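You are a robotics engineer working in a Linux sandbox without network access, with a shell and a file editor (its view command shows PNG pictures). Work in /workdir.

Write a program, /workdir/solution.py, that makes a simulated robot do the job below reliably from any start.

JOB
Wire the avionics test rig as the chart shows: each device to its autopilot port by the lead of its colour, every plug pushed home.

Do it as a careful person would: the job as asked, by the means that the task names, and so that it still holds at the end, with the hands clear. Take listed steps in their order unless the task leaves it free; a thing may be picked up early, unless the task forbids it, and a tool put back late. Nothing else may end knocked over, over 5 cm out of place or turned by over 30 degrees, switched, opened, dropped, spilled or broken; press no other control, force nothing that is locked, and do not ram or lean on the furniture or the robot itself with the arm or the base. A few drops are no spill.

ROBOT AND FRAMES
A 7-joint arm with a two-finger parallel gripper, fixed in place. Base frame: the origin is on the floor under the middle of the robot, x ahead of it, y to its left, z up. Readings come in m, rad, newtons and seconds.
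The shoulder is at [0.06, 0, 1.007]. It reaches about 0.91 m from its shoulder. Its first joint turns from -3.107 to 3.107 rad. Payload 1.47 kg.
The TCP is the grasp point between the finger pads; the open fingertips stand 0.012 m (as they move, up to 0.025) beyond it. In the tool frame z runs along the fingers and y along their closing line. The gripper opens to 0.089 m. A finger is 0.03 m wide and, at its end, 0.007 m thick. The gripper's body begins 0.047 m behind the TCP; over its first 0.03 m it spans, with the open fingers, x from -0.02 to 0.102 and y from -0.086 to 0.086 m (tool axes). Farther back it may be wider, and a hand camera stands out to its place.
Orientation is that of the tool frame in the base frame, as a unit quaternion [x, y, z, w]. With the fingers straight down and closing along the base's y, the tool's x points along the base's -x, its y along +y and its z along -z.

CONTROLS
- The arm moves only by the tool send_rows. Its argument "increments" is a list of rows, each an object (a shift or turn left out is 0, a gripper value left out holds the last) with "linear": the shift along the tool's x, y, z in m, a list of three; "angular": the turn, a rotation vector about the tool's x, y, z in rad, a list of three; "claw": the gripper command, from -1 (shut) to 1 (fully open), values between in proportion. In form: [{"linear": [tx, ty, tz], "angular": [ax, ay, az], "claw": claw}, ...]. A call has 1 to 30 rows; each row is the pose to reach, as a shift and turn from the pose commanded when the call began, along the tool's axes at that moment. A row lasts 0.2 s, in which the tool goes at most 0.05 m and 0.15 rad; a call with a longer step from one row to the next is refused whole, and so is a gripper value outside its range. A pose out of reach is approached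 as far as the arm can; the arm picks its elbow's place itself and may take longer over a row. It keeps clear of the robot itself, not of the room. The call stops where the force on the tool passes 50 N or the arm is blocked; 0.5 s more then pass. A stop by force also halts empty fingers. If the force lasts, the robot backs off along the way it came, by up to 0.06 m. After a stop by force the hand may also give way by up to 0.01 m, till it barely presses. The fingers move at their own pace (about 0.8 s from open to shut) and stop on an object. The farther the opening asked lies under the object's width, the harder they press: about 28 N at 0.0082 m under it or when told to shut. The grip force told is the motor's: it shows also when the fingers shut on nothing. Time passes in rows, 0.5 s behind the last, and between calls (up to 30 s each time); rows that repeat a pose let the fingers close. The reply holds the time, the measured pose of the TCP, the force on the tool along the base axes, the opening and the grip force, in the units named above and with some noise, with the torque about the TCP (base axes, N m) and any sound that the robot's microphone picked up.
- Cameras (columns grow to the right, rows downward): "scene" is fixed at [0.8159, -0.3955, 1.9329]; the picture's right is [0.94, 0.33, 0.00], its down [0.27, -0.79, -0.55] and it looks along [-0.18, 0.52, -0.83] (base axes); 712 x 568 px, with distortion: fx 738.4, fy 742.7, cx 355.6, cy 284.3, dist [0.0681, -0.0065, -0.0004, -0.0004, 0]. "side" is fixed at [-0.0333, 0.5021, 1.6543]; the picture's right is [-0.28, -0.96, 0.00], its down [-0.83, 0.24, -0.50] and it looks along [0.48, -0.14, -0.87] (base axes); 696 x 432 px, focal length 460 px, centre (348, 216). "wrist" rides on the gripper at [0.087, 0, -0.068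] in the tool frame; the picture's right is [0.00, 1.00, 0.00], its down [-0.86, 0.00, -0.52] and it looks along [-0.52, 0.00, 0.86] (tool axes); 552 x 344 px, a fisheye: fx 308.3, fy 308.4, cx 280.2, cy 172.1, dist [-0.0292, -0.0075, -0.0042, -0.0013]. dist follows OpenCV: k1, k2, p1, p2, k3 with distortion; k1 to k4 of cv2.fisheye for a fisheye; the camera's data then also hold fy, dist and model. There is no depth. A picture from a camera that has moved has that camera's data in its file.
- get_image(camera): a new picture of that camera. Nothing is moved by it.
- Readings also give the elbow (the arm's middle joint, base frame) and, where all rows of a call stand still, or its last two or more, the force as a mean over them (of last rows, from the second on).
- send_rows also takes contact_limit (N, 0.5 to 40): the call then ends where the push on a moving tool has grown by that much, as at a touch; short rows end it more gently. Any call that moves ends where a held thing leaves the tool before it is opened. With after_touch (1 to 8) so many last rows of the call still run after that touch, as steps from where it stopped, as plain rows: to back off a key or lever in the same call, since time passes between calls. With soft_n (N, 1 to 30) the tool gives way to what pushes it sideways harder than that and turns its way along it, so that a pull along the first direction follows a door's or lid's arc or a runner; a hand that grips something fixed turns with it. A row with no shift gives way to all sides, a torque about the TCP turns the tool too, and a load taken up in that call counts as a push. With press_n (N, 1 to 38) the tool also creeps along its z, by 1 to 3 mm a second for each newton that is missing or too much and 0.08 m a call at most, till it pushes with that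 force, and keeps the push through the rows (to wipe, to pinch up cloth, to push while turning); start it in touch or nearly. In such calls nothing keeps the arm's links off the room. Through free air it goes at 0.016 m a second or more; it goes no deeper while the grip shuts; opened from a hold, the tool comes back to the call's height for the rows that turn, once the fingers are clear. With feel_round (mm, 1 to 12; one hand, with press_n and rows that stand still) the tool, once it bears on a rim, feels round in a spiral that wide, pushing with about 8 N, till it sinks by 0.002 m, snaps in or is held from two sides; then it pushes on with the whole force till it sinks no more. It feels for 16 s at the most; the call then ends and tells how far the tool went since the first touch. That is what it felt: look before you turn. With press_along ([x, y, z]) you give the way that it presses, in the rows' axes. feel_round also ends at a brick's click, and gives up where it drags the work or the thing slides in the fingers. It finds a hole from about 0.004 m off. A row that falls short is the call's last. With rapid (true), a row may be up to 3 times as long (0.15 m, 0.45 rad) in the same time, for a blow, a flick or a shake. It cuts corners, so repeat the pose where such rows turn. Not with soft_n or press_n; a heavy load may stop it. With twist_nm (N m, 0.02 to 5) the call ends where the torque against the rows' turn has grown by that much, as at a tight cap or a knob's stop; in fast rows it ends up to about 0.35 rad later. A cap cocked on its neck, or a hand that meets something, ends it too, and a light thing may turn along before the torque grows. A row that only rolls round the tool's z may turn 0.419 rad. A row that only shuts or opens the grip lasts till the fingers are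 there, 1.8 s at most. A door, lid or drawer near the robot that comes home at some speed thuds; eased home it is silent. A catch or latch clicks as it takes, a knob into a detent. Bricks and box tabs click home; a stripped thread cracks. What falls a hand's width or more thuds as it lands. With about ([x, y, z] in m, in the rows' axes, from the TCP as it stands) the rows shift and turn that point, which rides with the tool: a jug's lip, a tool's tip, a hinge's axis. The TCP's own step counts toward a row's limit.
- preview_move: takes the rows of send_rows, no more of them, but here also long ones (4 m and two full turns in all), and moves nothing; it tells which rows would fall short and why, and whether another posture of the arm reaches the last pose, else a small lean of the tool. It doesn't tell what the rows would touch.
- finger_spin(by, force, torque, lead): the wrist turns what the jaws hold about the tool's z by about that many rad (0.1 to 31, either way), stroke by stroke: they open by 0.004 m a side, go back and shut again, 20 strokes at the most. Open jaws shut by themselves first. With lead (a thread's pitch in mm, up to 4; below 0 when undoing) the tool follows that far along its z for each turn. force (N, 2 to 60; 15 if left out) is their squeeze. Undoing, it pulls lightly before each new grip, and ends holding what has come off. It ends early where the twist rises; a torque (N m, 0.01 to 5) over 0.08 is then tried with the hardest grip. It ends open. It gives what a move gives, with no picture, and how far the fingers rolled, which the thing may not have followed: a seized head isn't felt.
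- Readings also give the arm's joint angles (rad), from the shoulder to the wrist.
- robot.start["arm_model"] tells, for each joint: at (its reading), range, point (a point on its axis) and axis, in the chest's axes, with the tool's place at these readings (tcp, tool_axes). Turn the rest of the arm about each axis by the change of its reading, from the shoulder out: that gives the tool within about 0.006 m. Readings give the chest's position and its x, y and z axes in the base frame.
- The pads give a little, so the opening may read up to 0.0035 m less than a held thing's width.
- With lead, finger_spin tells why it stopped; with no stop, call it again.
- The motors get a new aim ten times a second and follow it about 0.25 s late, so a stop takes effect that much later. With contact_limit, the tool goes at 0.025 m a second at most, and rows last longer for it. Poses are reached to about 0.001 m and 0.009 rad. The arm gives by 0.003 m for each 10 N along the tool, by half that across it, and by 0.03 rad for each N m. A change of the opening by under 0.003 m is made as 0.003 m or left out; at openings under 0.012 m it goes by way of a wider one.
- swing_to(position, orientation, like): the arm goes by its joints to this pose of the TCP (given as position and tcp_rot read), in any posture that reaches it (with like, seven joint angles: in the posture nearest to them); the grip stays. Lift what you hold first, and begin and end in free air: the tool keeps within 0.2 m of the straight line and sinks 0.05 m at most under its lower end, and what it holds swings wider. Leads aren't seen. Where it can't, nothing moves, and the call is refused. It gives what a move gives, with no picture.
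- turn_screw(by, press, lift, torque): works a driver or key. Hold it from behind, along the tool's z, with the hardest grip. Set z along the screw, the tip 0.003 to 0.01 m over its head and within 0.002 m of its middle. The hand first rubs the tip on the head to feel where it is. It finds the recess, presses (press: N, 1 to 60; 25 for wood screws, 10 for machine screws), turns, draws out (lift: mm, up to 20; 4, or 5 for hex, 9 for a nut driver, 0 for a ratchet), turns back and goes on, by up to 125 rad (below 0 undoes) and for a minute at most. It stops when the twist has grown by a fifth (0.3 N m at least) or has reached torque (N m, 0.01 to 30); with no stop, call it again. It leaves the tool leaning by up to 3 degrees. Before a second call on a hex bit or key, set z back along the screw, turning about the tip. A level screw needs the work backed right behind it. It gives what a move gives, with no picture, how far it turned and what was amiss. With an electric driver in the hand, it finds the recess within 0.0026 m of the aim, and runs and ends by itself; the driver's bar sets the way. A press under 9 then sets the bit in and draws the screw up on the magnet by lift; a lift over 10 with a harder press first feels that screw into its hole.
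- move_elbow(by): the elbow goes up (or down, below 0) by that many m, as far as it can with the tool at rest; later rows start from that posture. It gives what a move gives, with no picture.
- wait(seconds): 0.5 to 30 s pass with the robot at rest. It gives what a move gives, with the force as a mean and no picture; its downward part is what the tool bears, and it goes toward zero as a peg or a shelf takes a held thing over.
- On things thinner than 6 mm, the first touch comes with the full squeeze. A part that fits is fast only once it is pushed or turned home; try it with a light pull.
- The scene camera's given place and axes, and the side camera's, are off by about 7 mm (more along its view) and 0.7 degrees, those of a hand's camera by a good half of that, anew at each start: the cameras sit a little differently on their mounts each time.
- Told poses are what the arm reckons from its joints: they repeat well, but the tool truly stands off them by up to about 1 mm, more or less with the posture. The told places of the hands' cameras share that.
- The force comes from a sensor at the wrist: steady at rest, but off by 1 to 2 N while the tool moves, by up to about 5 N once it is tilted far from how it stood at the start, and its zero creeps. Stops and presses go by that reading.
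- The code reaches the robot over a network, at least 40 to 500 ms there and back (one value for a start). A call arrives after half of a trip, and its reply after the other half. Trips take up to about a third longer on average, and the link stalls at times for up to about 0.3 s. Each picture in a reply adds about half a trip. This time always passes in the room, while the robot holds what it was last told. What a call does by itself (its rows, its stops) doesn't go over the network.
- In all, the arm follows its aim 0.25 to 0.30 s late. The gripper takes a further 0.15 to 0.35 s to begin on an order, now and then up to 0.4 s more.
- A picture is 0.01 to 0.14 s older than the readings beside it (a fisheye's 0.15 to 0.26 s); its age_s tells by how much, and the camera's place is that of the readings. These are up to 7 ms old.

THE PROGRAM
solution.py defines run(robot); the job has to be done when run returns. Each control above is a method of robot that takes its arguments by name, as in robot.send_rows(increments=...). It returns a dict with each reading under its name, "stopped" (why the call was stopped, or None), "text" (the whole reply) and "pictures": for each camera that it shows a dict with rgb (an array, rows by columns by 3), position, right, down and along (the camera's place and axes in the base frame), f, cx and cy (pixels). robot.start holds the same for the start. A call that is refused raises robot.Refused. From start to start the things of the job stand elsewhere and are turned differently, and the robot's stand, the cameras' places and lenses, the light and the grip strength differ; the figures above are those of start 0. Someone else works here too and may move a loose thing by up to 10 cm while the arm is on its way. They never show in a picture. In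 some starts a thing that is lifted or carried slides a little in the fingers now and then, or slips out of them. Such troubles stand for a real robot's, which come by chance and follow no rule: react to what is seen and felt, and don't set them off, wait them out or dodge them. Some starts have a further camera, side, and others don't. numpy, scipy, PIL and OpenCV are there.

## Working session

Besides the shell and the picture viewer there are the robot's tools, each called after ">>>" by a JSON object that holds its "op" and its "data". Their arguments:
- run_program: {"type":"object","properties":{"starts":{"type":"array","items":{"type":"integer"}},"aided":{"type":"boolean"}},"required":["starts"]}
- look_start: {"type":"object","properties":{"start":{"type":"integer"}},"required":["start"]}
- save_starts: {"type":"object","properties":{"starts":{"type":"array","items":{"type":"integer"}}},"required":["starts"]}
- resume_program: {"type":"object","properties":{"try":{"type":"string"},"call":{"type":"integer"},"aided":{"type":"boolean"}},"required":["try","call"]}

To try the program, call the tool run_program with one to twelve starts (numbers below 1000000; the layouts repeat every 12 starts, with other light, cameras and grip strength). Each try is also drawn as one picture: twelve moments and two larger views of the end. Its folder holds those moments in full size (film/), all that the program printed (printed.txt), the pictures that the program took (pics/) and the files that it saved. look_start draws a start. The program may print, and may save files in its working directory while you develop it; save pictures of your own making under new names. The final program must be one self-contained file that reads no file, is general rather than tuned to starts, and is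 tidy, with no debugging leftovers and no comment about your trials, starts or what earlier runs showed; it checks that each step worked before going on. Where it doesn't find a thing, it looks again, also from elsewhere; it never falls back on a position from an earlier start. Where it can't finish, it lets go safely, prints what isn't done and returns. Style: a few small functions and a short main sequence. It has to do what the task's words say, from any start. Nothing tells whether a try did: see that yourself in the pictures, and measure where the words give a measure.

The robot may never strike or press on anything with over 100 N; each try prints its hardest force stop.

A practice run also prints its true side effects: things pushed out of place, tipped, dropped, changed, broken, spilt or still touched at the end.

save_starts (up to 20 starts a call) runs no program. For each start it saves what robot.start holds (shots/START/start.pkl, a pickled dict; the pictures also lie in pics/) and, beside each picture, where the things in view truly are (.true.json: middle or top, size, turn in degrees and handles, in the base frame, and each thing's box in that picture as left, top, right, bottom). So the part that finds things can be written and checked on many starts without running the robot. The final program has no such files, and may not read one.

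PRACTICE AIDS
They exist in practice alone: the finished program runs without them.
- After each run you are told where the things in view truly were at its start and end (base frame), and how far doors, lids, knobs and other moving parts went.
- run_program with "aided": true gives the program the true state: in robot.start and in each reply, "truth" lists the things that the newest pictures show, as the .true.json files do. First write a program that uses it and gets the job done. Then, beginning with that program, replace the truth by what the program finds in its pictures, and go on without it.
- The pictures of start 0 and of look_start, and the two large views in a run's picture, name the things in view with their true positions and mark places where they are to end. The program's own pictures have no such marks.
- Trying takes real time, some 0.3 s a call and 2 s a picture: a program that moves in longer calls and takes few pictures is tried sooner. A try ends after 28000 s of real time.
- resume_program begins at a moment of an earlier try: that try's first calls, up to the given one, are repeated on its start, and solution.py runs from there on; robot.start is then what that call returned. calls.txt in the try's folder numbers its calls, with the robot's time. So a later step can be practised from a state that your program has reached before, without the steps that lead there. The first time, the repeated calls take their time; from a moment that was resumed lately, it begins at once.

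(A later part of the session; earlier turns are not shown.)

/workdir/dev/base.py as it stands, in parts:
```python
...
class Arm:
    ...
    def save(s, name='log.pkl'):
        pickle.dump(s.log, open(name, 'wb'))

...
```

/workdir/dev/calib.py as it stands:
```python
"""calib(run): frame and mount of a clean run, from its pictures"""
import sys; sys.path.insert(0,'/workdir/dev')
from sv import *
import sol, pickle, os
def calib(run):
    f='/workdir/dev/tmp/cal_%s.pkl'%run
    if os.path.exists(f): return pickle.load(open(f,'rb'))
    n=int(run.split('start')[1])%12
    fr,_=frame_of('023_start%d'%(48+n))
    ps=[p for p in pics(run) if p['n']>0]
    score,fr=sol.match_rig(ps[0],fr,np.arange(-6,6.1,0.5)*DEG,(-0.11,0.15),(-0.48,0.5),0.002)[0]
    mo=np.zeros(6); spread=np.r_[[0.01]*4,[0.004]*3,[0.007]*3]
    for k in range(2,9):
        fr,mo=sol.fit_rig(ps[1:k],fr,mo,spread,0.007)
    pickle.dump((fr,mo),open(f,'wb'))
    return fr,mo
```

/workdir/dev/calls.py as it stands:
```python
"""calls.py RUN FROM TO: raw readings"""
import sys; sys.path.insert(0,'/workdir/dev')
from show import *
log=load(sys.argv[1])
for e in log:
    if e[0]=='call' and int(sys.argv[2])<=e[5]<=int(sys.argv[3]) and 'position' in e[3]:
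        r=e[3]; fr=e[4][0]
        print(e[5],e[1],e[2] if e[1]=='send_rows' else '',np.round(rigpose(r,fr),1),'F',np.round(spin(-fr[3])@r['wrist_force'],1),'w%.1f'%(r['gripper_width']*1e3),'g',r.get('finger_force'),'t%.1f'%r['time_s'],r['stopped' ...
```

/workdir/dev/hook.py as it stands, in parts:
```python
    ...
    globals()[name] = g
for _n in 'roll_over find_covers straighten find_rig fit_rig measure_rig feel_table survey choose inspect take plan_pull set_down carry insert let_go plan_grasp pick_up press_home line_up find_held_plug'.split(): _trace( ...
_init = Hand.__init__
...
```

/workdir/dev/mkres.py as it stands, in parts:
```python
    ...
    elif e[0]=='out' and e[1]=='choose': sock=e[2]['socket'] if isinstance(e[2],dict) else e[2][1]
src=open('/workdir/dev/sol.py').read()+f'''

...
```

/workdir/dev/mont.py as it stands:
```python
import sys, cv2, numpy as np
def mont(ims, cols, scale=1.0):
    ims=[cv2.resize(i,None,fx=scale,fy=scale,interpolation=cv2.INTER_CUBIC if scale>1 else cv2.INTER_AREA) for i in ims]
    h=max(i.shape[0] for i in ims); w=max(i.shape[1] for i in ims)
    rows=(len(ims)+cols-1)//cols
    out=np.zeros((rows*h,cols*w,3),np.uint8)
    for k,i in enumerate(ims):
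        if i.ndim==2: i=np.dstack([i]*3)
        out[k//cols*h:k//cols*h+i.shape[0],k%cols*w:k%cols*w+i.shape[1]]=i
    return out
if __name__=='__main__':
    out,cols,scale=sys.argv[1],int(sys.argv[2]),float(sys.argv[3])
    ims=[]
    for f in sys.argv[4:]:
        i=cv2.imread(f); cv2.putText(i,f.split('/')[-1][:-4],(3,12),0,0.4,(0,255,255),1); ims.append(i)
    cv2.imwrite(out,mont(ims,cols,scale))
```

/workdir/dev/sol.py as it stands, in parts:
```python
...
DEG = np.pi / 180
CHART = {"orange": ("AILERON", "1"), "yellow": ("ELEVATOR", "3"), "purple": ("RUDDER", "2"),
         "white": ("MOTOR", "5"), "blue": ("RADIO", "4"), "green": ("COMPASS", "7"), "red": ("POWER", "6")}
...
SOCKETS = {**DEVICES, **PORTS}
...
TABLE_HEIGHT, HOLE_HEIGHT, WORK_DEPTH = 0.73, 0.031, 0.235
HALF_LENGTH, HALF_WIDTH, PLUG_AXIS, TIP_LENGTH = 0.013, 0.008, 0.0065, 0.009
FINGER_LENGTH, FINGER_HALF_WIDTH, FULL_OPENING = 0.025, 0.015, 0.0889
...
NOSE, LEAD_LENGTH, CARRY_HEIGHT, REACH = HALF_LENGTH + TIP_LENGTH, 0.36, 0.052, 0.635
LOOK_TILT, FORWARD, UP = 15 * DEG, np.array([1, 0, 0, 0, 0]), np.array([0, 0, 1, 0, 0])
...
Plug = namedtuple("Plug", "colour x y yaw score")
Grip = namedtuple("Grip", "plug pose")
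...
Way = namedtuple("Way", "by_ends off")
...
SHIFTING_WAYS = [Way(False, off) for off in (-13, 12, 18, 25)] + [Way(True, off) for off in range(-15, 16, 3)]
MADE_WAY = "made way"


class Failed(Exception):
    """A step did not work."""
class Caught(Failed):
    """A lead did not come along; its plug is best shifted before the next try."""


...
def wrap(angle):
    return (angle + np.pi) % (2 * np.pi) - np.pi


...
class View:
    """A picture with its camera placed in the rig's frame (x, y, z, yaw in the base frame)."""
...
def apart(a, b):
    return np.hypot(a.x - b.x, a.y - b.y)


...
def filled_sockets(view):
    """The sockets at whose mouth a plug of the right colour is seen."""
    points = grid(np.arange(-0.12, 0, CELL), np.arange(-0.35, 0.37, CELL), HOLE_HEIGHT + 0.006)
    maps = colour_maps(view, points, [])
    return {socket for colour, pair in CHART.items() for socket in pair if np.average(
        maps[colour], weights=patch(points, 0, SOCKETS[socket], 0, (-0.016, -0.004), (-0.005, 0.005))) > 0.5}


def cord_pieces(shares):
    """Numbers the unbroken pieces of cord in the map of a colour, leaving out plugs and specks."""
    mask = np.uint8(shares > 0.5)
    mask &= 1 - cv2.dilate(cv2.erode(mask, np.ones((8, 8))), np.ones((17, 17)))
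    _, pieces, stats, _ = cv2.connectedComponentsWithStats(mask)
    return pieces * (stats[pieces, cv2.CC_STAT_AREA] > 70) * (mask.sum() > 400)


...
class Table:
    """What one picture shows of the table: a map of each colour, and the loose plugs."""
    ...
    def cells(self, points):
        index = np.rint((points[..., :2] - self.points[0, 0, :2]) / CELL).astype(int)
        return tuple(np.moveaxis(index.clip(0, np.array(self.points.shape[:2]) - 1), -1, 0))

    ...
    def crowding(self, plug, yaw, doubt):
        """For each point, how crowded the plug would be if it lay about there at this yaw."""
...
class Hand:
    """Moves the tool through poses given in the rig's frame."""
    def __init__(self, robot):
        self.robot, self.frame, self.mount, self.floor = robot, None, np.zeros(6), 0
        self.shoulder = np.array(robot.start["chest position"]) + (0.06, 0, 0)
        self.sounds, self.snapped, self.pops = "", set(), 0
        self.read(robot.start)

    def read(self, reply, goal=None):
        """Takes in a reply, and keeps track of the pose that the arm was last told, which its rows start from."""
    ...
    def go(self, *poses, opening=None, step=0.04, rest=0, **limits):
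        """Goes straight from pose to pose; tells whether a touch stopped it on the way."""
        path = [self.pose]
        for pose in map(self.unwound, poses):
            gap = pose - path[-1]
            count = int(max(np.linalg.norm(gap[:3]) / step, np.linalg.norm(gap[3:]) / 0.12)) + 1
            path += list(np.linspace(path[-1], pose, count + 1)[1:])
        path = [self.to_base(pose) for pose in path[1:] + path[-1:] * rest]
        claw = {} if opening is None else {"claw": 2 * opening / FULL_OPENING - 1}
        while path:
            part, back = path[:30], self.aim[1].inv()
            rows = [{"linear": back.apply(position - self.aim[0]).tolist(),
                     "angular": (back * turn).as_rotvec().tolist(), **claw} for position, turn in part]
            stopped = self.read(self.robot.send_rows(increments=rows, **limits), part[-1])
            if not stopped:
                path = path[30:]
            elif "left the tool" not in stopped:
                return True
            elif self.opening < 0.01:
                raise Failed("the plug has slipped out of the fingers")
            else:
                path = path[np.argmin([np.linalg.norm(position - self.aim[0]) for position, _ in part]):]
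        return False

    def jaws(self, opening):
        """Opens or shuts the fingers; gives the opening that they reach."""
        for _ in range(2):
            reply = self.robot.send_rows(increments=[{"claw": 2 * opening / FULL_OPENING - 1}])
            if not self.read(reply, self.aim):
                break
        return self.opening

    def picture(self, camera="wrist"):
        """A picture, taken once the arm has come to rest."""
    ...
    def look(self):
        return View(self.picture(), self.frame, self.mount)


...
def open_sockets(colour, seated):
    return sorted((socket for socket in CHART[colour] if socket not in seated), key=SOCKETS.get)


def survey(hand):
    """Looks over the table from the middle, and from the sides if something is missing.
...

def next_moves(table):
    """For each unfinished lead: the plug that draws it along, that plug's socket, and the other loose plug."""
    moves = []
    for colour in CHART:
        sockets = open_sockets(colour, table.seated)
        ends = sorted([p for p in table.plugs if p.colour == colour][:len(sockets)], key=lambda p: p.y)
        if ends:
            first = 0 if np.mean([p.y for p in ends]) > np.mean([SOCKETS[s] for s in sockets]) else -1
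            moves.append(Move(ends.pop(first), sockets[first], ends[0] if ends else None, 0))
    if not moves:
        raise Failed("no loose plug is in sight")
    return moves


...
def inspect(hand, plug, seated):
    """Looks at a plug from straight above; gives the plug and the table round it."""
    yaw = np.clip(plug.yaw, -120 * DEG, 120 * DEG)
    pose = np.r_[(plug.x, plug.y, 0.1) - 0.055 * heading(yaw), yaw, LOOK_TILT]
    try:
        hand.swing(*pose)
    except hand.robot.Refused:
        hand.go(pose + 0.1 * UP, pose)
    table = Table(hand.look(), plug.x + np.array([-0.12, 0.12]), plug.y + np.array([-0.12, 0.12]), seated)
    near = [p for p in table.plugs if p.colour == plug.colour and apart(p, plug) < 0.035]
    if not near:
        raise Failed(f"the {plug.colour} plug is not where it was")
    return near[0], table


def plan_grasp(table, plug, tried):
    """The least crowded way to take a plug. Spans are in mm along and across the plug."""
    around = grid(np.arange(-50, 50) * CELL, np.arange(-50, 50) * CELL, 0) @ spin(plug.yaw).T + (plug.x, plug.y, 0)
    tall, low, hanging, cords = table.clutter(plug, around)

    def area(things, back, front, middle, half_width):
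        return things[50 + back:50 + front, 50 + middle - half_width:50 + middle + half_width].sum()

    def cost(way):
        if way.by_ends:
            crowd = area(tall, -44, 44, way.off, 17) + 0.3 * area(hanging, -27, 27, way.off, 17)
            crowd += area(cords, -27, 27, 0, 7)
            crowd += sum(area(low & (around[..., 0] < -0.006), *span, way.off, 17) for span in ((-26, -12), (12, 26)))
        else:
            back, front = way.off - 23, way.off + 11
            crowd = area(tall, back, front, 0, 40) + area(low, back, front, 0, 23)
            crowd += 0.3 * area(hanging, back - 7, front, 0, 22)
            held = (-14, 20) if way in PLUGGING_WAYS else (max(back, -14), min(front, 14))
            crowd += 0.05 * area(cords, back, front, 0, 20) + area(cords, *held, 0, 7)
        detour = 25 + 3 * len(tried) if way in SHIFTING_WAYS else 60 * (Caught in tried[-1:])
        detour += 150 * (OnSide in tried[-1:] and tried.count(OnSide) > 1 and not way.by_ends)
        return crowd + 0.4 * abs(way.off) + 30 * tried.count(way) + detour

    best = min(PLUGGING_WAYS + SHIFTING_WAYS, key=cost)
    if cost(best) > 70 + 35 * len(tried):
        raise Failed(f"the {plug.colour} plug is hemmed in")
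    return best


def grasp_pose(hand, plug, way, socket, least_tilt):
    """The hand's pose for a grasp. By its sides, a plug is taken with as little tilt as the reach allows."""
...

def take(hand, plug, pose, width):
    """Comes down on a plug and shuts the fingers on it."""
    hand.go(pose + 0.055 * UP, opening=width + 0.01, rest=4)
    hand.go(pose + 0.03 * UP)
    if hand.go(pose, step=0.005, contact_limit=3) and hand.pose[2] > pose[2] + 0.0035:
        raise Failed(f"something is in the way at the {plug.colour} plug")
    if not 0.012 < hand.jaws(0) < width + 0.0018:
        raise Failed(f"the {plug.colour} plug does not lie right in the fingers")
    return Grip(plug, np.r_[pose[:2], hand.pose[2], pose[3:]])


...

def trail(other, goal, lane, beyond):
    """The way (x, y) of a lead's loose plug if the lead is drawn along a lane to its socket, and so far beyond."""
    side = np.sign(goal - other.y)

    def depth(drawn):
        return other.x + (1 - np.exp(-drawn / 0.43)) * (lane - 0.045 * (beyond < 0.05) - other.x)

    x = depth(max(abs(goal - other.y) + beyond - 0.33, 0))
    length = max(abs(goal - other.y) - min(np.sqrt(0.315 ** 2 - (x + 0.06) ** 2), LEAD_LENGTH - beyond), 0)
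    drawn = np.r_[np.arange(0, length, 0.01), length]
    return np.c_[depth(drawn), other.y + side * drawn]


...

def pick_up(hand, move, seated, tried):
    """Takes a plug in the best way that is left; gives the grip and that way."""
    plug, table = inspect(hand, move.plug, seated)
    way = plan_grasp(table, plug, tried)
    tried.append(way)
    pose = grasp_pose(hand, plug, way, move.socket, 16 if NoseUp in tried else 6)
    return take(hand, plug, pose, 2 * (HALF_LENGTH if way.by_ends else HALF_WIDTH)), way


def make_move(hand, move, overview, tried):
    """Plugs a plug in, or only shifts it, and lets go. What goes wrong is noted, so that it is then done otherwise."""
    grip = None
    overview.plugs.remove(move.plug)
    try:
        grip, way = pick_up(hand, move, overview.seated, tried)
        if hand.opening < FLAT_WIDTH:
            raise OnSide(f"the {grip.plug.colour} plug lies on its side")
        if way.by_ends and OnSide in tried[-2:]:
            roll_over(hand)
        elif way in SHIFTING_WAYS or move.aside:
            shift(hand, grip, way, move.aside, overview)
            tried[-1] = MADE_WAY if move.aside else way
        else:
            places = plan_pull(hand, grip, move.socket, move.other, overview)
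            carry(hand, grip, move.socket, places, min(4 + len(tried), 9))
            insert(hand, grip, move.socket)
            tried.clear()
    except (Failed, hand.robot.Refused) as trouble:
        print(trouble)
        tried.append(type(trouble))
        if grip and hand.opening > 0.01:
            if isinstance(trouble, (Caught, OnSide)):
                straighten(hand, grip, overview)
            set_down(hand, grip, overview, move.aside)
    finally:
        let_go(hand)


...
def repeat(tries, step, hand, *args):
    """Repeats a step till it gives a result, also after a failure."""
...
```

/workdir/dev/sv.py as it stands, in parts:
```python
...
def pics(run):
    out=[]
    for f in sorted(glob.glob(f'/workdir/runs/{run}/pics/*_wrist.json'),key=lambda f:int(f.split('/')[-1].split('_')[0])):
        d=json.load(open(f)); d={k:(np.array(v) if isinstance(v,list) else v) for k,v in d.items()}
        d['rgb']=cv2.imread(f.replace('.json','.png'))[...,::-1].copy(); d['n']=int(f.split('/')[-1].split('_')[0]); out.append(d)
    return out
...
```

```bash
cd /workdir/dev; for r in 022_start46 023_start57 023_start58 025_start5 024_start5 026_start14; do python3 brief.py $r | grep -A1 -E "===|w1(7\.[0-9]|6\.7)" | grep -v "^--" | cut -c1-260; done; sed -n 335,372p sol.py
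```

```text
=== 022_start46 [0.4404 -0.4198 0.7296 -0.7860] [-0.0014 0.0005 0.0075 -0.0045 0.0007 0.0011] floor 0.3 z 729.9
41 76s POWER r(-20,68,-99°,1.41) SL(-15,-26) r(-40,81,-105°,1.46) SL(-16,-9) r(-42,91,-117°,1.46) SL(-26,-15) r(-43,112,-123°,1.49) G0 w16.1 pull-125,-335 h-3.0,-0.4,-0.2 p0 [snap x-19]
193 496s 1 o(-88,-5,-96°,1.13) SL(39,-23) o(-83,4,-93°,1.24) SL(-16,9) o(-79,13,-93°,1.33) G-6 w17.0 pull-80,108 h1.2,0.2,4.3 p1 P38 h-9.6,0.3,7.4 p25 !insert:askew in the fingers w16.1@229 down
241 616s 6 r(-110,9,93°,1.48) SL(-16,-9) r(-99,-3,87°,1.48) G0 w16.1 pull-80,-72 h-0.9,0.6,-0.2 p0 [snap x-21]
=== 023_start57 [0.7105 -0.0363 0.7301 -0.0016] [-0.0025 0.0037 -0.0045 -0.0073 -0.0040 -0.0123] floor -0.5 z 729.6
47 85s ELEVATOR y(-44,-35,78°,1.38) S0 w16.0 pull-45,335 h2.5,-0.4,0.1 p0 [snap x-22] P38
359 789s 7 g(-96,7,81°,1.43) S18 w17.3 down g(-159,-5,96°,1.44) S25 !take:at the green plug w24.5@378
385 838s 7 g(-160,-5,96°,1.46) E-15 w26.0 down g(-202,-71,96°,1.47) S-6 w16.0 pull-80,-108 h1.8,-0.3,0.2 p-0 [snap x-29]
=== 023_start58 [0.4430 -0.4207 0.7294 -0.7863] [-0.0012 -0.0023 -0.0071 -0.0026 -0.0010 -0.0009] floor 0.2 z 729.6
41 86s POWER r(-20,68,-99°,1.47) E-6 w26.0 down r(-92,96,-129°,1.47) S0 w16.0 pull-135,-305 h2.3,0.4,-0.2 p-0 [snap x-22] P38
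377 919s 4 b(-154,122,147°,1.42) S0 w17.2 pull-80,0 h2.3,0.8,6.0 p-15 h0.3,0.4,0.1 p-0 h-0.1,1.0,0.2 p-0 [snap x-19] P38
406 988s MOTOR w(-161,248,87°,1.52) S0 w16.0 pull-80,165 h-1.0,0.7,-0.1 p-0 [snap x-22]
=== 025_start5 [0.5598 0.0646 0.7281 -0.0032] [-0.0013 0.0001 0.0034 0.0042 0.0051 0.0026] floor 0.4 z 728.5 w(-142,44,-90°,1.44) S0 w16.0 pull-145,-36 h3.6,0.9,0.4 p0 [snap x-25] w(-159,254,93°,1.51) S0 w16.0 w(-115,-256,87°,1.37) S0 w17.3 pull-80,165 h3.3,1.
=== 024_start5 [0.5599 0.0645 0.7282 -0.0027] [-0.0015 -0.0002 0.0033 0.0039 0.0062 0.0031] floor 0.4 z 728.6
47 97s COMPASS g(-46,25,-93°,1.42) S0 w16.0 pull-75,-350 h2.2,0.9,-0.1 p0 [snap x-23]
208 467s 3 y(-95,153,-33°,1.34) S0 w16.7 pull-80,36 h2.1,0.9,3.8 p-3 P38 h-4.7,1.2,0.1 p0 [snap x-19]
238 532s POWER r(-110,-15,-87°,1.40) S0 w16.0 pull-65,-365 h0.2,0.8,-0.2 p0 [snap x-22]
=== 026_start14 [0.7078 -0.0345 0.7290 -0.0011] [0.0001 -0.0045 0.0013 0.0007 0.0026 0.0034] floor 0.3 z 729.3 {'blue': ['red'], 'green': ['white']}
35 61s ELEVATOR ASIDE55 y(-38,-26,93°,1.41) E0 w26.4 down
454 877s 1 o(-123,18,-90°,1.01) S-13 w16.7 down
471 906s 1 !inspect:call budget w88.7@471 !let_go:call budget w88.7@471
        self.plugs = [plug for colour in CHART if not self.seated.issuperset(CHART[colour])
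                      for plug in find_plugs(self.maps, self.points, colour)]

    def cells(self, points):
        index = np.rint((points[..., :2] - self.points[0, 0, :2]) / CELL).astype(int)
        return tuple(np.moveaxis(index.clip(0, np.array(self.points.shape[:2]) - 1), -1, 0))

    def clutter(self, plug, points):
        """What is at these points besides the plug's own lead: tall things, low things, hanging cords, any cords."""
        x, y, cells = points[..., 0], points[..., 1], self.cells(points)
        low, tall = ((x > box[0][0]) & (y > box[0][1]) & (y < box[1][1]) for box in RIG_BOXES)
        for socket in self.seated:
            tall |= (x > -0.028) & (abs(y - SOCKETS[socket]) < HALF_WIDTH)
        for other in self.plugs:
            if other.colour != plug.colour or apart(other, plug) > 0.015:
                low |= patch(points, other.x, other.y, other.yaw, (-0.018, 0.023), (-HALF_WIDTH, HALF_WIDTH)) > 0
        cords = {colour: self.maps[colour][cells] > 0.6 for colour in CHART if colour != plug.colour}
        if "white" in cords:
            cords["white"] &= patch(points, plug.x, plug.y, plug.yaw, (0.009, 0.027), (-0.01, 0.01)) == 0
        hanging = [cord & (x > -0.085) for colour, cord in cords.items() if self.seated.intersection(CHART[colour])]
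        return tall, low, np.any(hanging + [np.zeros_like(low)], 0), np.any(list(cords.values()), 0)

    def crowding(self, plug, yaw, doubt):
        """For each point, how crowded the plug would be if it lay about there at this yaw."""
        tall, low, hanging, cords = self.clutter(plug, self.points)
        barred = cv2.dilate(np.uint8(tall), np.ones((41, 41))) | (self.points[..., 0] < -WORK_DEPTH)
        room, bed = (patch(STENCIL, 0, 0, yaw, (-0.026, 0.024), (-side, side)) for side in (0.024, 0.011))
        things = np.maximum(0.4 * barred, low | hanging)
        cost = cv2.filter2D(things, -1, room) + cv2.filter2D(0.5 * cords, -1, bed)
        return cv2.GaussianBlur(cost, (0, 0), doubt / CELL)

    def free_place(self, plug, x, y, yaw):
        """A free place for the plug near a point, which does not stretch a lead that is plugged in."""
        xs, ys = self.points[..., 0], self.points[..., 1]
        cost = self.crowding(plug, yaw, 0.005) + 400 * np.hypot(xs - x, ys - y)
        for socket in self.seated.intersection(CHART.get(plug.colour, ())):
            cost += 1e4 * (np.hypot(xs, ys - SOCKETS[socket]) - max(0.29, np.hypot(x, y - SOCKETS[socket]))).clip(0)
        return self.points[np.unravel_index(cost.argmin(), cost.shape)][:2]
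```

```bash
cd /workdir; python3 - <<'EOF'
p='dev/sol.py'
s=open(p).read()
def rep(a,b):
    global s
    assert s.count(a)==1,(s.count(a),a)
    s=s.replace(a,b)
rep('''    """A lead did not come along; its plug is best shifted before the next try."""
''','''    """A lead or its plug is caught on another lead; the plug is best shifted before the next try."""


class Buried(Failed):
    """A plug cannot be got at; if that lasts, it has to be drawn out by its cord."""
''')
rep('''MADE_WAY = "made way"
''','''MADE_WAY, TUGGED = "made way", "tugged"
''')
rep('''    def clutter(self, plug, points):
''','''    def cord(self, colour):
        """The places (x, y) at which a lead's cord is seen."""
        return self.points[cord_pieces(self.maps[colour]) > 0][:, :2]

    def clutter(self, plug, points):
''')
rep('''        self.sounds, self.snapped, self.pops = "", set(), 0
''','''        self.sounds, self.snapped, self.pops, self.holding = "", set(), 0, False
''')
rep('''            if not stopped:
                path = path[30:]
            elif "left the tool" not in stopped:
                return True
            elif self.opening < 0.01:
                raise Failed("the plug has slipped out of the fingers")
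            else:
''','''            if self.holding and self.opening < 0.01:
                raise Failed("the plug has slipped out of the fingers")
            if not stopped:
                path = path[30:]
            elif "left the tool" not in stopped:
                return True
            else:
''')
rep('''                break
        return self.opening
''','''                break
        self.holding = opening == 0 and self.opening > 0.01
        return self.opening
''')
rep('''def next_moves(table):
''','''def hidden_plugs(table, colour):
    """Where the loose plug of a begun lead has to be if it is not seen: beyond the far end of its cord."""
    for socket in table.seated.intersection(CHART[colour]):
        for x, y in sorted(table.cord(colour), key=lambda place: np.hypot(*(place - (0, SOCKETS[socket]))))[-1:]:
            side = np.sign(y - SOCKETS[socket])
            yield Plug(colour, x, y + 0.02 * side, side * np.pi / 2, 0)


def next_moves(table):
''')
rep('''        ends = sorted([p for p in table.plugs if p.colour == colour][:len(sockets)], key=lambda p: p.y)
''','''        plugs = [p for p in table.plugs if p.colour == colour] or list(hidden_plugs(table, colour))
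        ends = sorted(plugs[:len(sockets)], key=lambda p: p.y)
''')
rep('''    """Looks at a plug from straight above; gives the plug and the table round it."""
''','''    """Looks at a plug from straight above; gives the table round it."""
''')
rep('''    table = Table(hand.look(), plug.x + np.array([-0.12, 0.12]), plug.y + np.array([-0.12, 0.12]), seated)
    near = [p for p in table.plugs if p.colour == plug.colour and apart(p, plug) < 0.035]
    if not near:
        raise Failed(f"the {plug.colour} plug is not where it was")
    return near[0], table
''','''    return Table(hand.look(), plug.x + np.array([-0.12, 0.12]), plug.y + np.array([-0.12, 0.12]), seated)
''')
rep('''        raise Failed(f"the {plug.colour} plug is hemmed in")
''','''        raise Buried(f"the {plug.colour} plug is hemmed in")
''')
rep('''def take(hand, plug, pose, width):
    """Comes down on a plug and shuts the fingers on it."""
    hand.go(pose + 0.055 * UP, opening=width + 0.01, rest=4)
    hand.go(pose + 0.03 * UP)
    if hand.go(pose, step=0.005, contact_limit=3) and hand.pose[2] > pose[2] + 0.0035:
        raise Failed(f"something is in the way at the {plug.colour} plug")
    if not 0.012 < hand.jaws(0) < width + 0.0018:
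        raise Failed(f"the {plug.colour} plug does not lie right in the fingers")
    return Grip(plug, np.r_[pose[:2], hand.pose[2], pose[3:]])
''','''def pinch(hand, pose, opening):
    """Lowers the open fingers to a pose and shuts them there; gives the width of what they hold."""
    hand.go(pose + 0.055 * UP, opening=opening, rest=4)
    hand.go(pose + 0.03 * UP)
    if hand.go(pose, step=0.005, contact_limit=3) and hand.pose[2] > pose[2] + 0.0035:
        raise Buried("something is in the fingers' way")
    return hand.jaws(0)


def take(hand, plug, pose, width, slack=0.0018):
    """Takes a plug of this width, and nothing else with it."""
    if pinch(hand, pose, width + 0.01) < 0.012:
        raise Failed(f"the fingers have missed the {plug.colour} plug")
    if hand.opening > width + slack:
        raise Caught(f"the fingers hold more than the {plug.colour} plug")
    return Grip(plug, np.r_[pose[:2], hand.pose[2], pose[3:]])
''')
rep('''def trail(other, goal, lane, beyond):
''','''def tug(hand, plug, table):
    """Draws a plug out into the open by a free stretch of its cord."""
    cord = table.cord(plug.colour)
    gaps = np.linalg.norm(cord - (plug.x, plug.y), axis=1)
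    costs = table.crowding(plug, plug.yaw, 0.003)[table.cells(cord)] + 2000 * abs(gaps - 0.07)
    if costs.min(initial=np.inf) > 400:
        raise Failed(f"the {plug.colour} cord cannot be got at either")
    stretch = cord[np.linalg.norm(cord - cord[costs.argmin()], axis=1) < 0.012]
    place = stretch.mean(0)
    dx, dy = np.linalg.svd(stretch - place)[2][0]
    pose = np.r_[place, hand.floor + FINGER_LENGTH, wrap(2 * np.arctan2(dy, dx)) / 2, 0]
    x, y = place + 0.06 * (place - (plug.x, plug.y)) / gaps[costs.argmin()]
    goal = np.r_[np.clip(x, -0.17, -0.11), y, pose[2:]]
    pinch(hand, pose, 0.02)
    hand.go(pose + 0.012 * UP, goal + 0.012 * UP, goal + 0.002 * UP, step=0.005, contact_limit=4)


def trail(other, goal, lane, beyond):
''')
rep('''    plug, table = inspect(hand, move.plug, seated)
    way = plan_grasp(table, plug, tried)
    tried.append(way)
    pose = grasp_pose(hand, plug, way, move.socket, 16 if NoseUp in tried else 6)
    return take(hand, plug, pose, 2 * (HALF_LENGTH if way.by_ends else HALF_WIDTH)), way
''','''    plug = next((p for p in table.plugs if p.colour == move.plug.colour and apart(p, move.plug) < 0.035), None)
    if plug is None:
        raise Buried(f"the {move.plug.colour} plug is not seen where it was")
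    way = plan_grasp(table, plug, tried)
    tried.append(way)
    pose = grasp_pose(hand, plug, way, move.socket, 16 if NoseUp in tried else 6)
    slack = 0.0018 if way.by_ends else min(0.0005 + 0.00015 * len(tried), 0.0018)
    return take(hand, plug, pose, 2 * (HALF_LENGTH if way.by_ends else HALF_WIDTH), slack), way
''')
rep('def pick_up(hand, move, seated, tried):','def pick_up(hand, move, table, tried):')
rep('''    overview.plugs.remove(move.plug)
    try:
        grip, way = pick_up(hand, move, overview.seated, tried)
''','''    overview.plugs = [plug for plug in overview.plugs if plug is not move.plug]
    try:
        table = inspect(hand, move.plug, overview.seated)
        if Buried in tried[-1:] and Buried in tried[-3:-1]:
            tried.append(TUGGED)
            return tug(hand, move.plug, table)
        grip, way = pick_up(hand, move, table, tried)
''')
open(p,'w').write(s)
EOF
cd dev; cat > t64.py <<'EOF'
from calib import *
from pv import rect
run='031_start83'; fr,mo=calib(run); P={p['n']:p for p in pics(run)}
seated={'AILERON','ELEVATOR','3','6','7','COMPASS','POWER'}
ov=sol.Table(sol.View(P[324],fr,mo),(-0.27,0.06),(-0.49,0.49),seated)
print([ (round(p.x,3),round(p.y,3),round(p.yaw/DEG),p.score) for p in ov.plugs if p.colour=='orange'], list(sol.hidden_plugs(ov,'orange')))
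for c in CHART: print(c,len(ov.cord(c)))
class H:
    floor=0
    def go(s,*a,**k): print('go',[np.round(x*(1e3,1e3,1e3,57.3,57.3)) for x in a]); return False
    def jaws(s,o): return 0
for n,pl in ((333,sol.Plug('orange',-0.033,0.030,-57*DEG,0.9)),):
    t=sol.Table(sol.View(P[n],fr,mo),pl.x+np.array([-0.12,0.12]),pl.y+np.array([-0.12,0.12]),seated)
    cord=t.cord('orange'); gaps=np.linalg.norm(cord-(pl.x,pl.y),axis=1); cr=t.crowding(pl,pl.yaw,0.003)[t.cells(cord)]
    for i in np.argsort(gaps)[::25]: print(np.round(cord[i]*1e3),round(gaps[i]*1e3),round(cr[i]))
    sol.tug(H(),pl,t)
# hidden-plug guess against the seen plug, in all surveys of the last batch
errs=[]
for k in range(72,83):
    run='031_start%d'%k; fr,mo=calib(run)
    for p in pics(run):
        v=sol.View(p,fr,mo)
        if v.place[2]>0.3 and abs(v.place[1])<0.03 and p['n']>36:
            seated=sol.filled_sockets(v); begun=[c for c in CHART if len(sol.open_sockets(c,seated))==1]
            if not begun: continue
            t=sol.Table(v,(-0.27,0.06),(-0.49,0.49),seated)
            for c in begun:
                real=[q for q in t.plugs if q.colour==c]; g=list(sol.hidden_plugs(t,c))
                errs.append((c[0],round(sol.apart(real[0],g[0])*1e3) if real and g else None))
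for c in 'oypwbgr': print(c,[e for k,e in errs if k==c])
EOF
python3 t64.py
```

```text
[] [Plug(colour='orange', x=np.float64(-0.031999999999999806), y=np.float64(-0.0019999999999995403), yaw=np.float64(-1.5707963267948966), score=0)]
orange 2152
yellow 1951
purple 951
white 1644
blue 1376
green 1121
red 1433
[-33.  26.] 4 815
[-37.  34.] 6 849
[-40.  30.] 7 758
[-37.  37.] 8 862
[-28.  22.] 9 864
[-29.  20.] 11 806
[-43.  37.] 12 762
[-55.  65.] 41 470
[-59.  69.] 47 357
[-61.  75.] 53 273
[-63.  81.] 59 213
[-64.  87.] 65 183
[-68.  91.] 70 122
[-67.  98.] 76 106
[-69. 102.] 80 72
[-69. 107.] 85 107
[-67. 113.] 90 191
[-64. 119.] 94 295
[-66. 124.] 100 354
[-66. 129.] 104 441
go [array([-68.,  99.,  80., -87.,   0.])]
go [array([-68.,  99.,  55., -87.,   0.])]
go [array([-68.,  99.,  25., -87.,   0.])]
go [array([-68.,  99.,  37., -87.,   0.]), array([-110.,  153.,   37.,  -87.,    0.]), array([-110.,  153.,   27.,  -87.,    0.])]
o [0, 6, 2, 7, 3, 1, 1, 8, 3, 291, 1, 2, 1, 316, 299, 4]
y [5, 1, 8, 5, 6, 4, 4, 2, 2, 3, 5, 1]
p [3, 3, 1, 3, 3, 3, 2, 2, 2, 11, 3]
w [722, 206, 134, 724, 3, 132, 4, 705, 738, 2, 4]
b [3, 3, 3, 4, 3, 3, 4, 3, 4, 6, 1]
g [7, 2, 5, 2, 7, 3, 3, 7, 7, 2, 4]
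r [3, 5, 259, 9, 1, 2, 0, 7, 3, 4, 1, 1]
```

```bash
cd /workdir; python3 - <<'EOF'
p='dev/sol.py'
s=open(p).read()
def rep(a,b):
    global s
    assert s.count(a)==1,(s.count(a),a)
    s=s.replace(a,b)
rep('''    for socket in table.seated.intersection(CHART[colour]):
        for x, y in sorted(table.cord(colour), key=lambda place: np.hypot(*(place - (0, SOCKETS[socket]))))[-1:]:
            side = np.sign(y - SOCKETS[socket])
            yield Plug(colour, x, y + 0.02 * side, side * np.pi / 2, 0)
''','''    for socket in table.seated.intersection(CHART[colour]):
        cord = [(np.hypot(x, y - SOCKETS[socket]), x, y) for x, y in table.cord(colour) if -WORK_DEPTH < x < -0.01]
        for _, x, y in sorted(place for place in cord if place[0] < LEAD_LENGTH)[-1:]:
            side = np.sign(y - SOCKETS[socket])
            yield Plug(colour, x, y + 0.02 * side, side * np.pi / 2, 0)
''')
open(p,'w').write(s)
EOF
cd dev; python3 t64.py | tail -8
cd ..; cat dev/sol.py > solution.py; cat >> solution.py <<'EOF'


def run(robot):
    hand = Hand(robot)
    hand.frame = np.array([0.66093933, -0.03635011, 0.73043855, -0.00127562])
    hand.mount = np.array([-0.00239167, -0.00305622, -0.00529085, -0.00370795, 0.01000354, -0.00091055])
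    hand.floor = -0.001
    hand.snapped = {'AILERON', 'ELEVATOR', '3', '6', '7', 'COMPASS', 'POWER'}
    covers = {c: [] for c in CHART}
    setbacks = {c: [] for c in CHART}
    setbacks["orange"] = [Way(True, 0), Way(True, 3), Way(False, 0), Failed]
    for _ in range(8):
        repeat(1, advance, hand, covers, setbacks)
        print({k: [getattr(t, "__name__", t) for t in v] for k, v in setbacks.items() if v}, hand.snapped)
        if "1" in hand.snapped:
            break
    survey(hand)
EOF
cat dev/hook.py | sed "s/for _n in 'roll_over/for _n in 'tug pinch roll_over/" >> solution.py
```

```text
go [array([-68.,  99.,  37., -87.,   0.]), array([-110.,  153.,   37.,  -87.,    0.]), array([-110.,  153.,   27.,  -87.,    0.])]
o [0, 6, 2, 7, 3, 1, 1, 8, 3, 1, 1, 2, 1, 3, 7, 4]
y [5, 1, 8, 5, 6, 4, 4, 2, 2, 3, 5, 1]
p [3, 3, 1, 3, 3, 3, 2, 2, 2, 11, 3]
w [626, 590, 12, 4, 3, 3, 4, 4, 550, 2, 4]
b [3, 3, 3, 4, 3, 3, 4, 3, 4, 6, 1]
g [7, 2, 5, 2, 7, 3, 3, 7, 7, 2, 4]
r [3, 5, 6, 9, 1, 2, 0, 7, 3, 4, 1, 1]
```

>>> {"op": "resume_program", "data": {"try": "031_start83", "call": 276, "aided": true}}

```text
start 83: the program ran to its end; ended at 742 s after 71 calls; force stops 0; side effects: none; picture: runs/032_start83/film.png
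truly, at the start (base frame, m): orange lead middle [0.514, -0.248, 0.732]; orange plug middle [0.518, -0.069, 0.736], turned -1.0 degrees; orange plug middle [0.509, -0.427, 0.736], turned 179.0 degrees; yellow lead middle [0.619, -0.259, 0.732]; yellow plug middle [0.614, -0.079, 0.736], turned 2.0 degrees; yellow plug middle [0.625, -0.438, 0.736], turned -178.0 degrees; purple lead middle [0.459, -0.288, 0.732]; purple plug middle [0.465, -0.109, 0.736], turned -2.0 degrees; purple plug middle [0.452, -0.467, 0.736], turned 178.0 degrees; white lead middle [0.516, 0.198, 0.732]; white plug middle [0.52, 0.377, 0.736], turned -1.0 degrees; white plug middle [0.511, 0.019, 0.736], turned 179.0 degrees; blue lead middle [0.473, 0.154, 0.732]; blue plug middle [0.472, 0.333, 0.736], turned 0.0 degrees; blue plug middle [0.474, -0.025, 0.736], turned -180.0 degrees; green lead middle [0.622, 0.175, 0.732]
truly, at the end (base frame, m): orange lead middle [0.569, 0.188, 0.743]; orange plug middle [0.647, 0.295, 0.76], turned -90.0 degrees; orange plug middle [0.647, 0.073, 0.76], turned -90.0 degrees; yellow lead middle [0.598, 0.119, 0.748]; yellow plug middle [0.647, 0.24, 0.76], turned -89.0 degrees; yellow plug middle [0.647, 0.002, 0.76], turned -90.0 degrees; purple lead middle [0.459, -0.288, 0.732]; purple plug middle [0.465, -0.109, 0.736], turned -2.0 degrees; purple plug middle [0.452, -0.467, 0.736], turned 178.0 degrees; white lead middle [0.513, 0.199, 0.732]; white plug middle [0.52, 0.377, 0.736], turned -3.0 degrees; white plug middle [0.511, 0.019, 0.736], turned 178.0 degrees; blue lead middle [0.473, 0.154, 0.732]; blue plug middle [0.472, 0.333, 0.736], turned 0.0 degrees; blue plug middle [0.474, -0.025, 0.736], turned -180.0 degrees; green lead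 middle [0.563, -0.179, 0.742]
the orange plug is not seen where it was
{'orange': [Way(by_ends=True, off=0), Way(by_ends=True, off=3), Way(by_ends=False, off=0), 'Failed', 'Buried']} {'7', '3', 'ELEVATOR', 'AILERON', '6', 'COMPASS', 'POWER'}
the orange plug is not seen where it was
{'orange': [Way(by_ends=True, off=0), Way(by_ends=True, off=3), Way(by_ends=False, off=0), 'Failed', 'Buried', 'Buried']} {'7', '3', 'ELEVATOR', 'AILERON', '6', 'COMPASS', 'POWER'}
{'orange': [Way(by_ends=True, off=0), Way(by_ends=True, off=3), Way(by_ends=False, off=0), 'Failed', 'Buried', 'Buried', 'tugged']} {'7', '3', 'ELEVATOR', 'AILERON', '6', 'COMPASS', 'POWER'}
{} {'7', '3', 'ELEVATOR', 'AILERON', '6', '1', 'COMPASS', 'POWER'}
real 439
```

```bash
cd /workdir; cp dev/sol.py solution.py; ls runs/032_start83/pics | grep png | tr '\n' ' '; python3 - <<'EOF'
from PIL import Image, ImageDraw
import glob
f=sorted(glob.glob('runs/032_start83/pics/*wrist.png'),key=lambda p:int(p.split('/')[-1].split('_')[0]))[-6:]
W=Image.new('RGB',(552*3,344*2))
for i,k in enumerate(f):
    im=Image.open(k).convert('RGB')
    ImageDraw.Draw(im).text((4,4),k.split('/')[-1],fill=(255,0,0))
    W.paste(im,(552*(i%3),344*(i//3)))
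W.save('/tmp/a.png')
EOF
cd dev; python3 calls.py 032_start83 36 52 | cut -c1-220
```

```text
325_wrist.png 328_wrist.png 331_wrist.png 334_wrist.png 339_wrist.png 342_wrist.png 346_wrist.png 349_wrist.png 354_wrist.png 357_wrist.png 360_wrist.png 363_wrist.png 376_wrist.png 379_wrist.png 387_wrist.png 395_wrist.png 36 swing_to  [-140.3 -250.4  300.3   -0.    15.1] F [-0.3  0.7 -0.3] w88.8 g 0.0 t675.6  
37 wait  [-140.1 -250.1  300.4   -0.    15.1] F [-0.6  0.3 -0.1] w88.8 g 0.0 t676.8  
39 swing_to  [  -1.2   75.2  100.3 -119.9   15. ] F [-0.6  0.4 -0.4] w88.8 g 0.1 t682.0  
40 wait  [  -1.3   75.4  100.1 -119.9   14.9] F [-0.7  0.2 -0.5] w88.8 g 0.1 t683.1  
42 send_rows {} [-67.7  97.1  79.  -83.9   0.1] F [-0.6  0.6 -0.2] w20.1 g 0.0 t686.3  
43 send_rows {} [-67.7  96.4  53.8 -83.8   0.2] F [-0.3  0.5 -0.1] w20.1 g 0.1 t687.1  
44 send_rows {'contact_limit': 3} [-67.2  96.8  25.7 -83.9   0.2] F [-0.8  0.3  0.3] w20.1 g 0.0 t689.4 stopped in row 6: the force on the tool changed by as much as was asked; the commanded pose now lies on the row's li
45 send_rows {} [-67.2  96.8  25.6 -83.8   0.2] F [-0.6  0.3 -0.3] w2.4 g 28.2 t690.9  
46 send_rows {'contact_limit': 4} [-1.103e+02  1.483e+02  2.610e+01 -8.340e+01  1.000e-01] F [-0.7  0.2  0. ] w2.4 g 27.9 t695.5  
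47 send_rows {} [-1.103e+02  1.483e+02  2.610e+01 -8.340e+01  1.000e-01] F [-0.7  0.3  0. ] w19.5 g 0.0 t696.8  
48 send_rows {'contact_limit': 5} [-1.104e+02  1.477e+02  1.198e+02 -8.340e+01  1.000e-01] F [-0.5  0.4 -0.3] w19.5 g 0.1 t701.4  
49 send_rows {} [-1.104e+02  1.479e+02  1.505e+02 -8.340e+01  1.000e-01] F [-0.5  0.4 -0.5] w19.5 g 0.2 t702.7  
50 swing_to  [-140.3   -0.5  299.9   -0.    14.9] F [-0.7  0.4 -0.2] w19.5 g 0.1 t705.6  
51 send_rows {} [-140.2   -0.4  299.8   -0.    14.9] F [-0.6  0.4 -0.2] w88.8 g 0.1 t707.5  
52 wait  [-140.2   -0.4  299.8   -0.    14.9] F [-0.6  0.5 -0.3] w88.8 g 0.1 t708.7  
```

View /tmp/a.png

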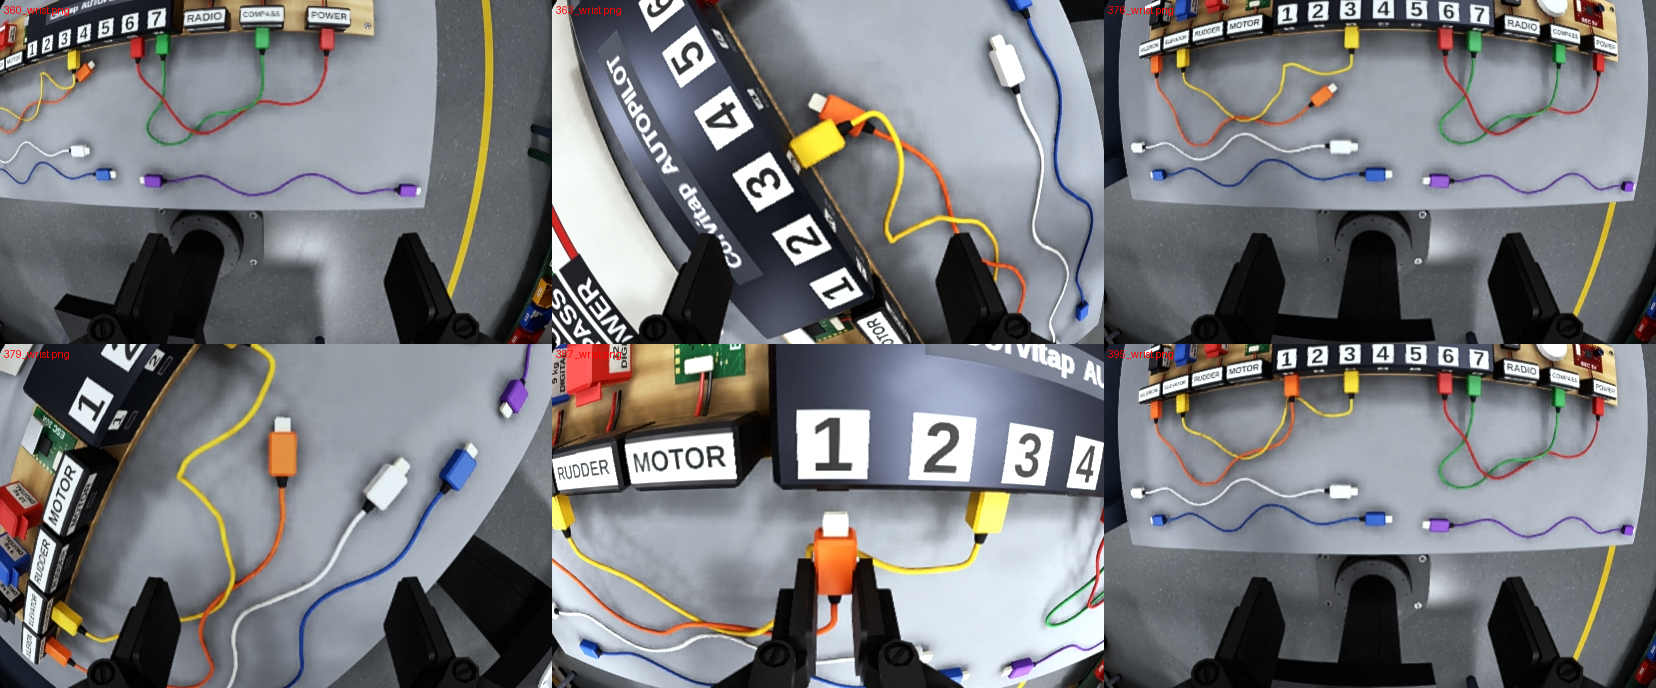

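```bash
cd /workdir; python3 - <<'EOF'
p='dev/sol.py'
s=open(p).read()
def rep(a,b):
    global s
    assert s.count(a)==1,(s.count(a),a)
    s=s.replace(a,b)
rep('''        if Buried in tried[-1:] and Buried in tried[-3:-1]:
            tried.append(TUGGED)
            return tug(hand, move.plug, table)
''','''        if tried[-3:].count(Buried) > 1 and TUGGED not in tried[-2:]:
            tried.append(TUGGED)
            tug(hand, move.plug, table)
            return
''')
rep('''    """Plugs a plug in, or only shifts it, and lets go. What goes wrong is noted, so that it is then done otherwise."""
''','''    """Plugs a plug in, or only shifts it, and lets go.

    What is tried, and what goes wrong, is noted for the lead, so that the next move with it goes another way.
    """
''')
open(p,'w').write(s)
EOF
awk 'length>120{print FILENAME": "FNR": "length}' dev/sol.py; diff dev/sol_v12.py dev/sol.py; cp dev/sol.py dev/sol_v13.py; cp dev/sol.py solution.py; python3 - <<'EOF'
import ast,builtins
t=ast.parse(open('/workdir/solution.py').read())
defs={n.name for n in ast.walk(t) if isinstance(n,(ast.FunctionDef,ast.ClassDef))}|{n.id for n in ast.walk(t) if isinstance(n,ast.Name) and isinstance(n.ctx,ast.Store)}|{a.arg for n in ast.walk(t) if isinstance(n,ast.arguments) for a in n.args+n.kwonlyargs+[x for x in (n.vararg,n.kwarg) if x]}|{(a.asname or a.name) for n in ast.walk(t) if isinstance(n,(ast.Import,ast.ImportFrom)) for a in n.names}|{n.name for n in ast.walk(t) if isinstance(n,ast.ExceptHandler)}
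used={n.id for n in ast.walk(t) if isinstance(n,ast.Name) and isinstance(n.ctx,ast.Load)}|{n.attr for n in ast.walk(t) if isinstance(n,ast.Attribute)}
print('undefined',{n.id for n in ast.walk(t) if isinstance(n,ast.Name) and isinstance(n.ctx,ast.Load)}-defs-set(dir(builtins)))
print('unused',defs-used)
EOF
```

```text
48c48
< MADE_WAY = "made way"
---
> MADE_WAY, TUGGED = "made way", "tugged"
56c56,60
<     """A lead did not come along; its plug is best shifted before the next try."""
---
>     """A lead or its plug is caught on another lead; the plug is best shifted before the next try."""
> 
> 
> class Buried(Failed):
>     """A plug cannot be got at; if that lasts, it has to be drawn out by its cord."""
341a346,349
>     def cord(self, colour):
>         """The places (x, y) at which a lead's cord is seen."""
>         return self.points[cord_pieces(self.maps[colour]) > 0][:, :2]
> 
383c391
<         self.sounds, self.snapped, self.pops = "", set(), 0
---
>         self.sounds, self.snapped, self.pops, self.holding = "", set(), 0, False
446a455,456
>             if self.holding and self.opening < 0.01:
>                 raise Failed("the plug has slipped out of the fingers")
451,452d460
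<             elif self.opening < 0.01:
<                 raise Failed("the plug has slipped out of the fingers")
462a471
>         self.holding = opening == 0 and self.opening > 0.01
584a594,602
> def hidden_plugs(table, colour):
>     """Where the loose plug of a begun lead has to be if it is not seen: beyond the far end of its cord."""
>     for socket in table.seated.intersection(CHART[colour]):
>         cord = [(np.hypot(x, y - SOCKETS[socket]), x, y) for x, y in table.cord(colour) if -WORK_DEPTH < x < -0.01]
>         for _, x, y in sorted(place for place in cord if place[0] < LEAD_LENGTH)[-1:]:
>             side = np.sign(y - SOCKETS[socket])
>             yield Plug(colour, x, y + 0.02 * side, side * np.pi / 2, 0)
> 
> 
590c608,609
<         ends = sorted([p for p in table.plugs if p.colour == colour][:len(sockets)], key=lambda p: p.y)
---
>         plugs = [p for p in table.plugs if p.colour == colour] or list(hidden_plugs(table, colour))
>         ends = sorted(plugs[:len(sockets)], key=lambda p: p.y)
637c656
<     """Looks at a plug from straight above; gives the plug and the table round it."""
---
>     """Looks at a plug from straight above; gives the table round it."""
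644,648c663
<     table = Table(hand.look(), plug.x + np.array([-0.12, 0.12]), plug.y + np.array([-0.12, 0.12]), seated)
<     near = [p for p in table.plugs if p.colour == plug.colour and apart(p, plug) < 0.035]
<     if not near:
<         raise Failed(f"the {plug.colour} plug is not where it was")
<     return near[0], table
---
>     return Table(hand.look(), plug.x + np.array([-0.12, 0.12]), plug.y + np.array([-0.12, 0.12]), seated)
676c691
<         raise Failed(f"the {plug.colour} plug is hemmed in")
---
>         raise Buried(f"the {plug.colour} plug is hemmed in")
697,699c712,714
< def take(hand, plug, pose, width):
<     """Comes down on a plug and shuts the fingers on it."""
<     hand.go(pose + 0.055 * UP, opening=width + 0.01, rest=4)
---
> def pinch(hand, pose, opening):
>     """Lowers the open fingers to a pose and shuts them there; gives the width of what they hold."""
>     hand.go(pose + 0.055 * UP, opening=opening, rest=4)
702,704c717,726
<         raise Failed(f"something is in the way at the {plug.colour} plug")
<     if not 0.012 < hand.jaws(0) < width + 0.0018:
<         raise Failed(f"the {plug.colour} plug does not lie right in the fingers")
---
>         raise Buried("something is in the fingers' way")
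>     return hand.jaws(0)
> 
> 
> def take(hand, plug, pose, width, slack=0.0018):
>     """Takes a plug of this width, and nothing else with it."""
>     if pinch(hand, pose, width + 0.01) < 0.012:
>         raise Failed(f"the fingers have missed the {plug.colour} plug")
>     if hand.opening > width + slack:
>         raise Caught(f"the fingers hold more than the {plug.colour} plug")
757a780,796
> def tug(hand, plug, table):
>     """Draws a plug out into the open by a free stretch of its cord."""
>     cord = table.cord(plug.colour)
>     gaps = np.linalg.norm(cord - (plug.x, plug.y), axis=1)
>     costs = table.crowding(plug, plug.yaw, 0.003)[table.cells(cord)] + 2000 * abs(gaps - 0.07)
>     if costs.min(initial=np.inf) > 400:
>         raise Failed(f"the {plug.colour} cord cannot be got at either")
>     stretch = cord[np.linalg.norm(cord - cord[costs.argmin()], axis=1) < 0.012]
>     place = stretch.mean(0)
>     dx, dy = np.linalg.svd(stretch - place)[2][0]
>     pose = np.r_[place, hand.floor + FINGER_LENGTH, wrap(2 * np.arctan2(dy, dx)) / 2, 0]
>     x, y = place + 0.06 * (place - (plug.x, plug.y)) / gaps[costs.argmin()]
>     goal = np.r_[np.clip(x, -0.17, -0.11), y, pose[2:]]
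>     pinch(hand, pose, 0.02)
>     hand.go(pose + 0.012 * UP, goal + 0.012 * UP, goal + 0.002 * UP, step=0.005, contact_limit=4)
> 
> 
861c900
< def pick_up(hand, move, seated, tried):
---
> def pick_up(hand, move, table, tried):
863c902,904
<     plug, table = inspect(hand, move.plug, seated)
---
>     plug = next((p for p in table.plugs if p.colour == move.plug.colour and apart(p, move.plug) < 0.035), None)
>     if plug is None:
>         raise Buried(f"the {move.plug.colour} plug is not seen where it was")
867c908,909
<     return take(hand, plug, pose, 2 * (HALF_LENGTH if way.by_ends else HALF_WIDTH)), way
---
>     slack = 0.0018 if way.by_ends else min(0.0005 + 0.00015 * len(tried), 0.0018)
>     return take(hand, plug, pose, 2 * (HALF_LENGTH if way.by_ends else HALF_WIDTH), slack), way
871c913,916
<     """Plugs a plug in, or only shifts it, and lets go. What goes wrong is noted, so that it is then done otherwise."""
---
>     """Plugs a plug in, or only shifts it, and lets go.
> 
>     What is tried, and what goes wrong, is noted for the lead, so that the next move with it goes another way.
>     """
873c918
<     overview.plugs.remove(move.plug)
---
>     overview.plugs = [plug for plug in overview.plugs if plug is not move.plug]
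875c920,925
<         grip, way = pick_up(hand, move, overview.seated, tried)
---
>         table = inspect(hand, move.plug, overview.seated)
>         if tried[-3:].count(Buried) > 1 and TUGGED not in tried[-2:]:
>             tried.append(TUGGED)
>             tug(hand, move.plug, table)
>             return
>         grip, way = pick_up(hand, move, table, tried)
undefined set()
unused {None, 'run', '__init__', '_'}
```

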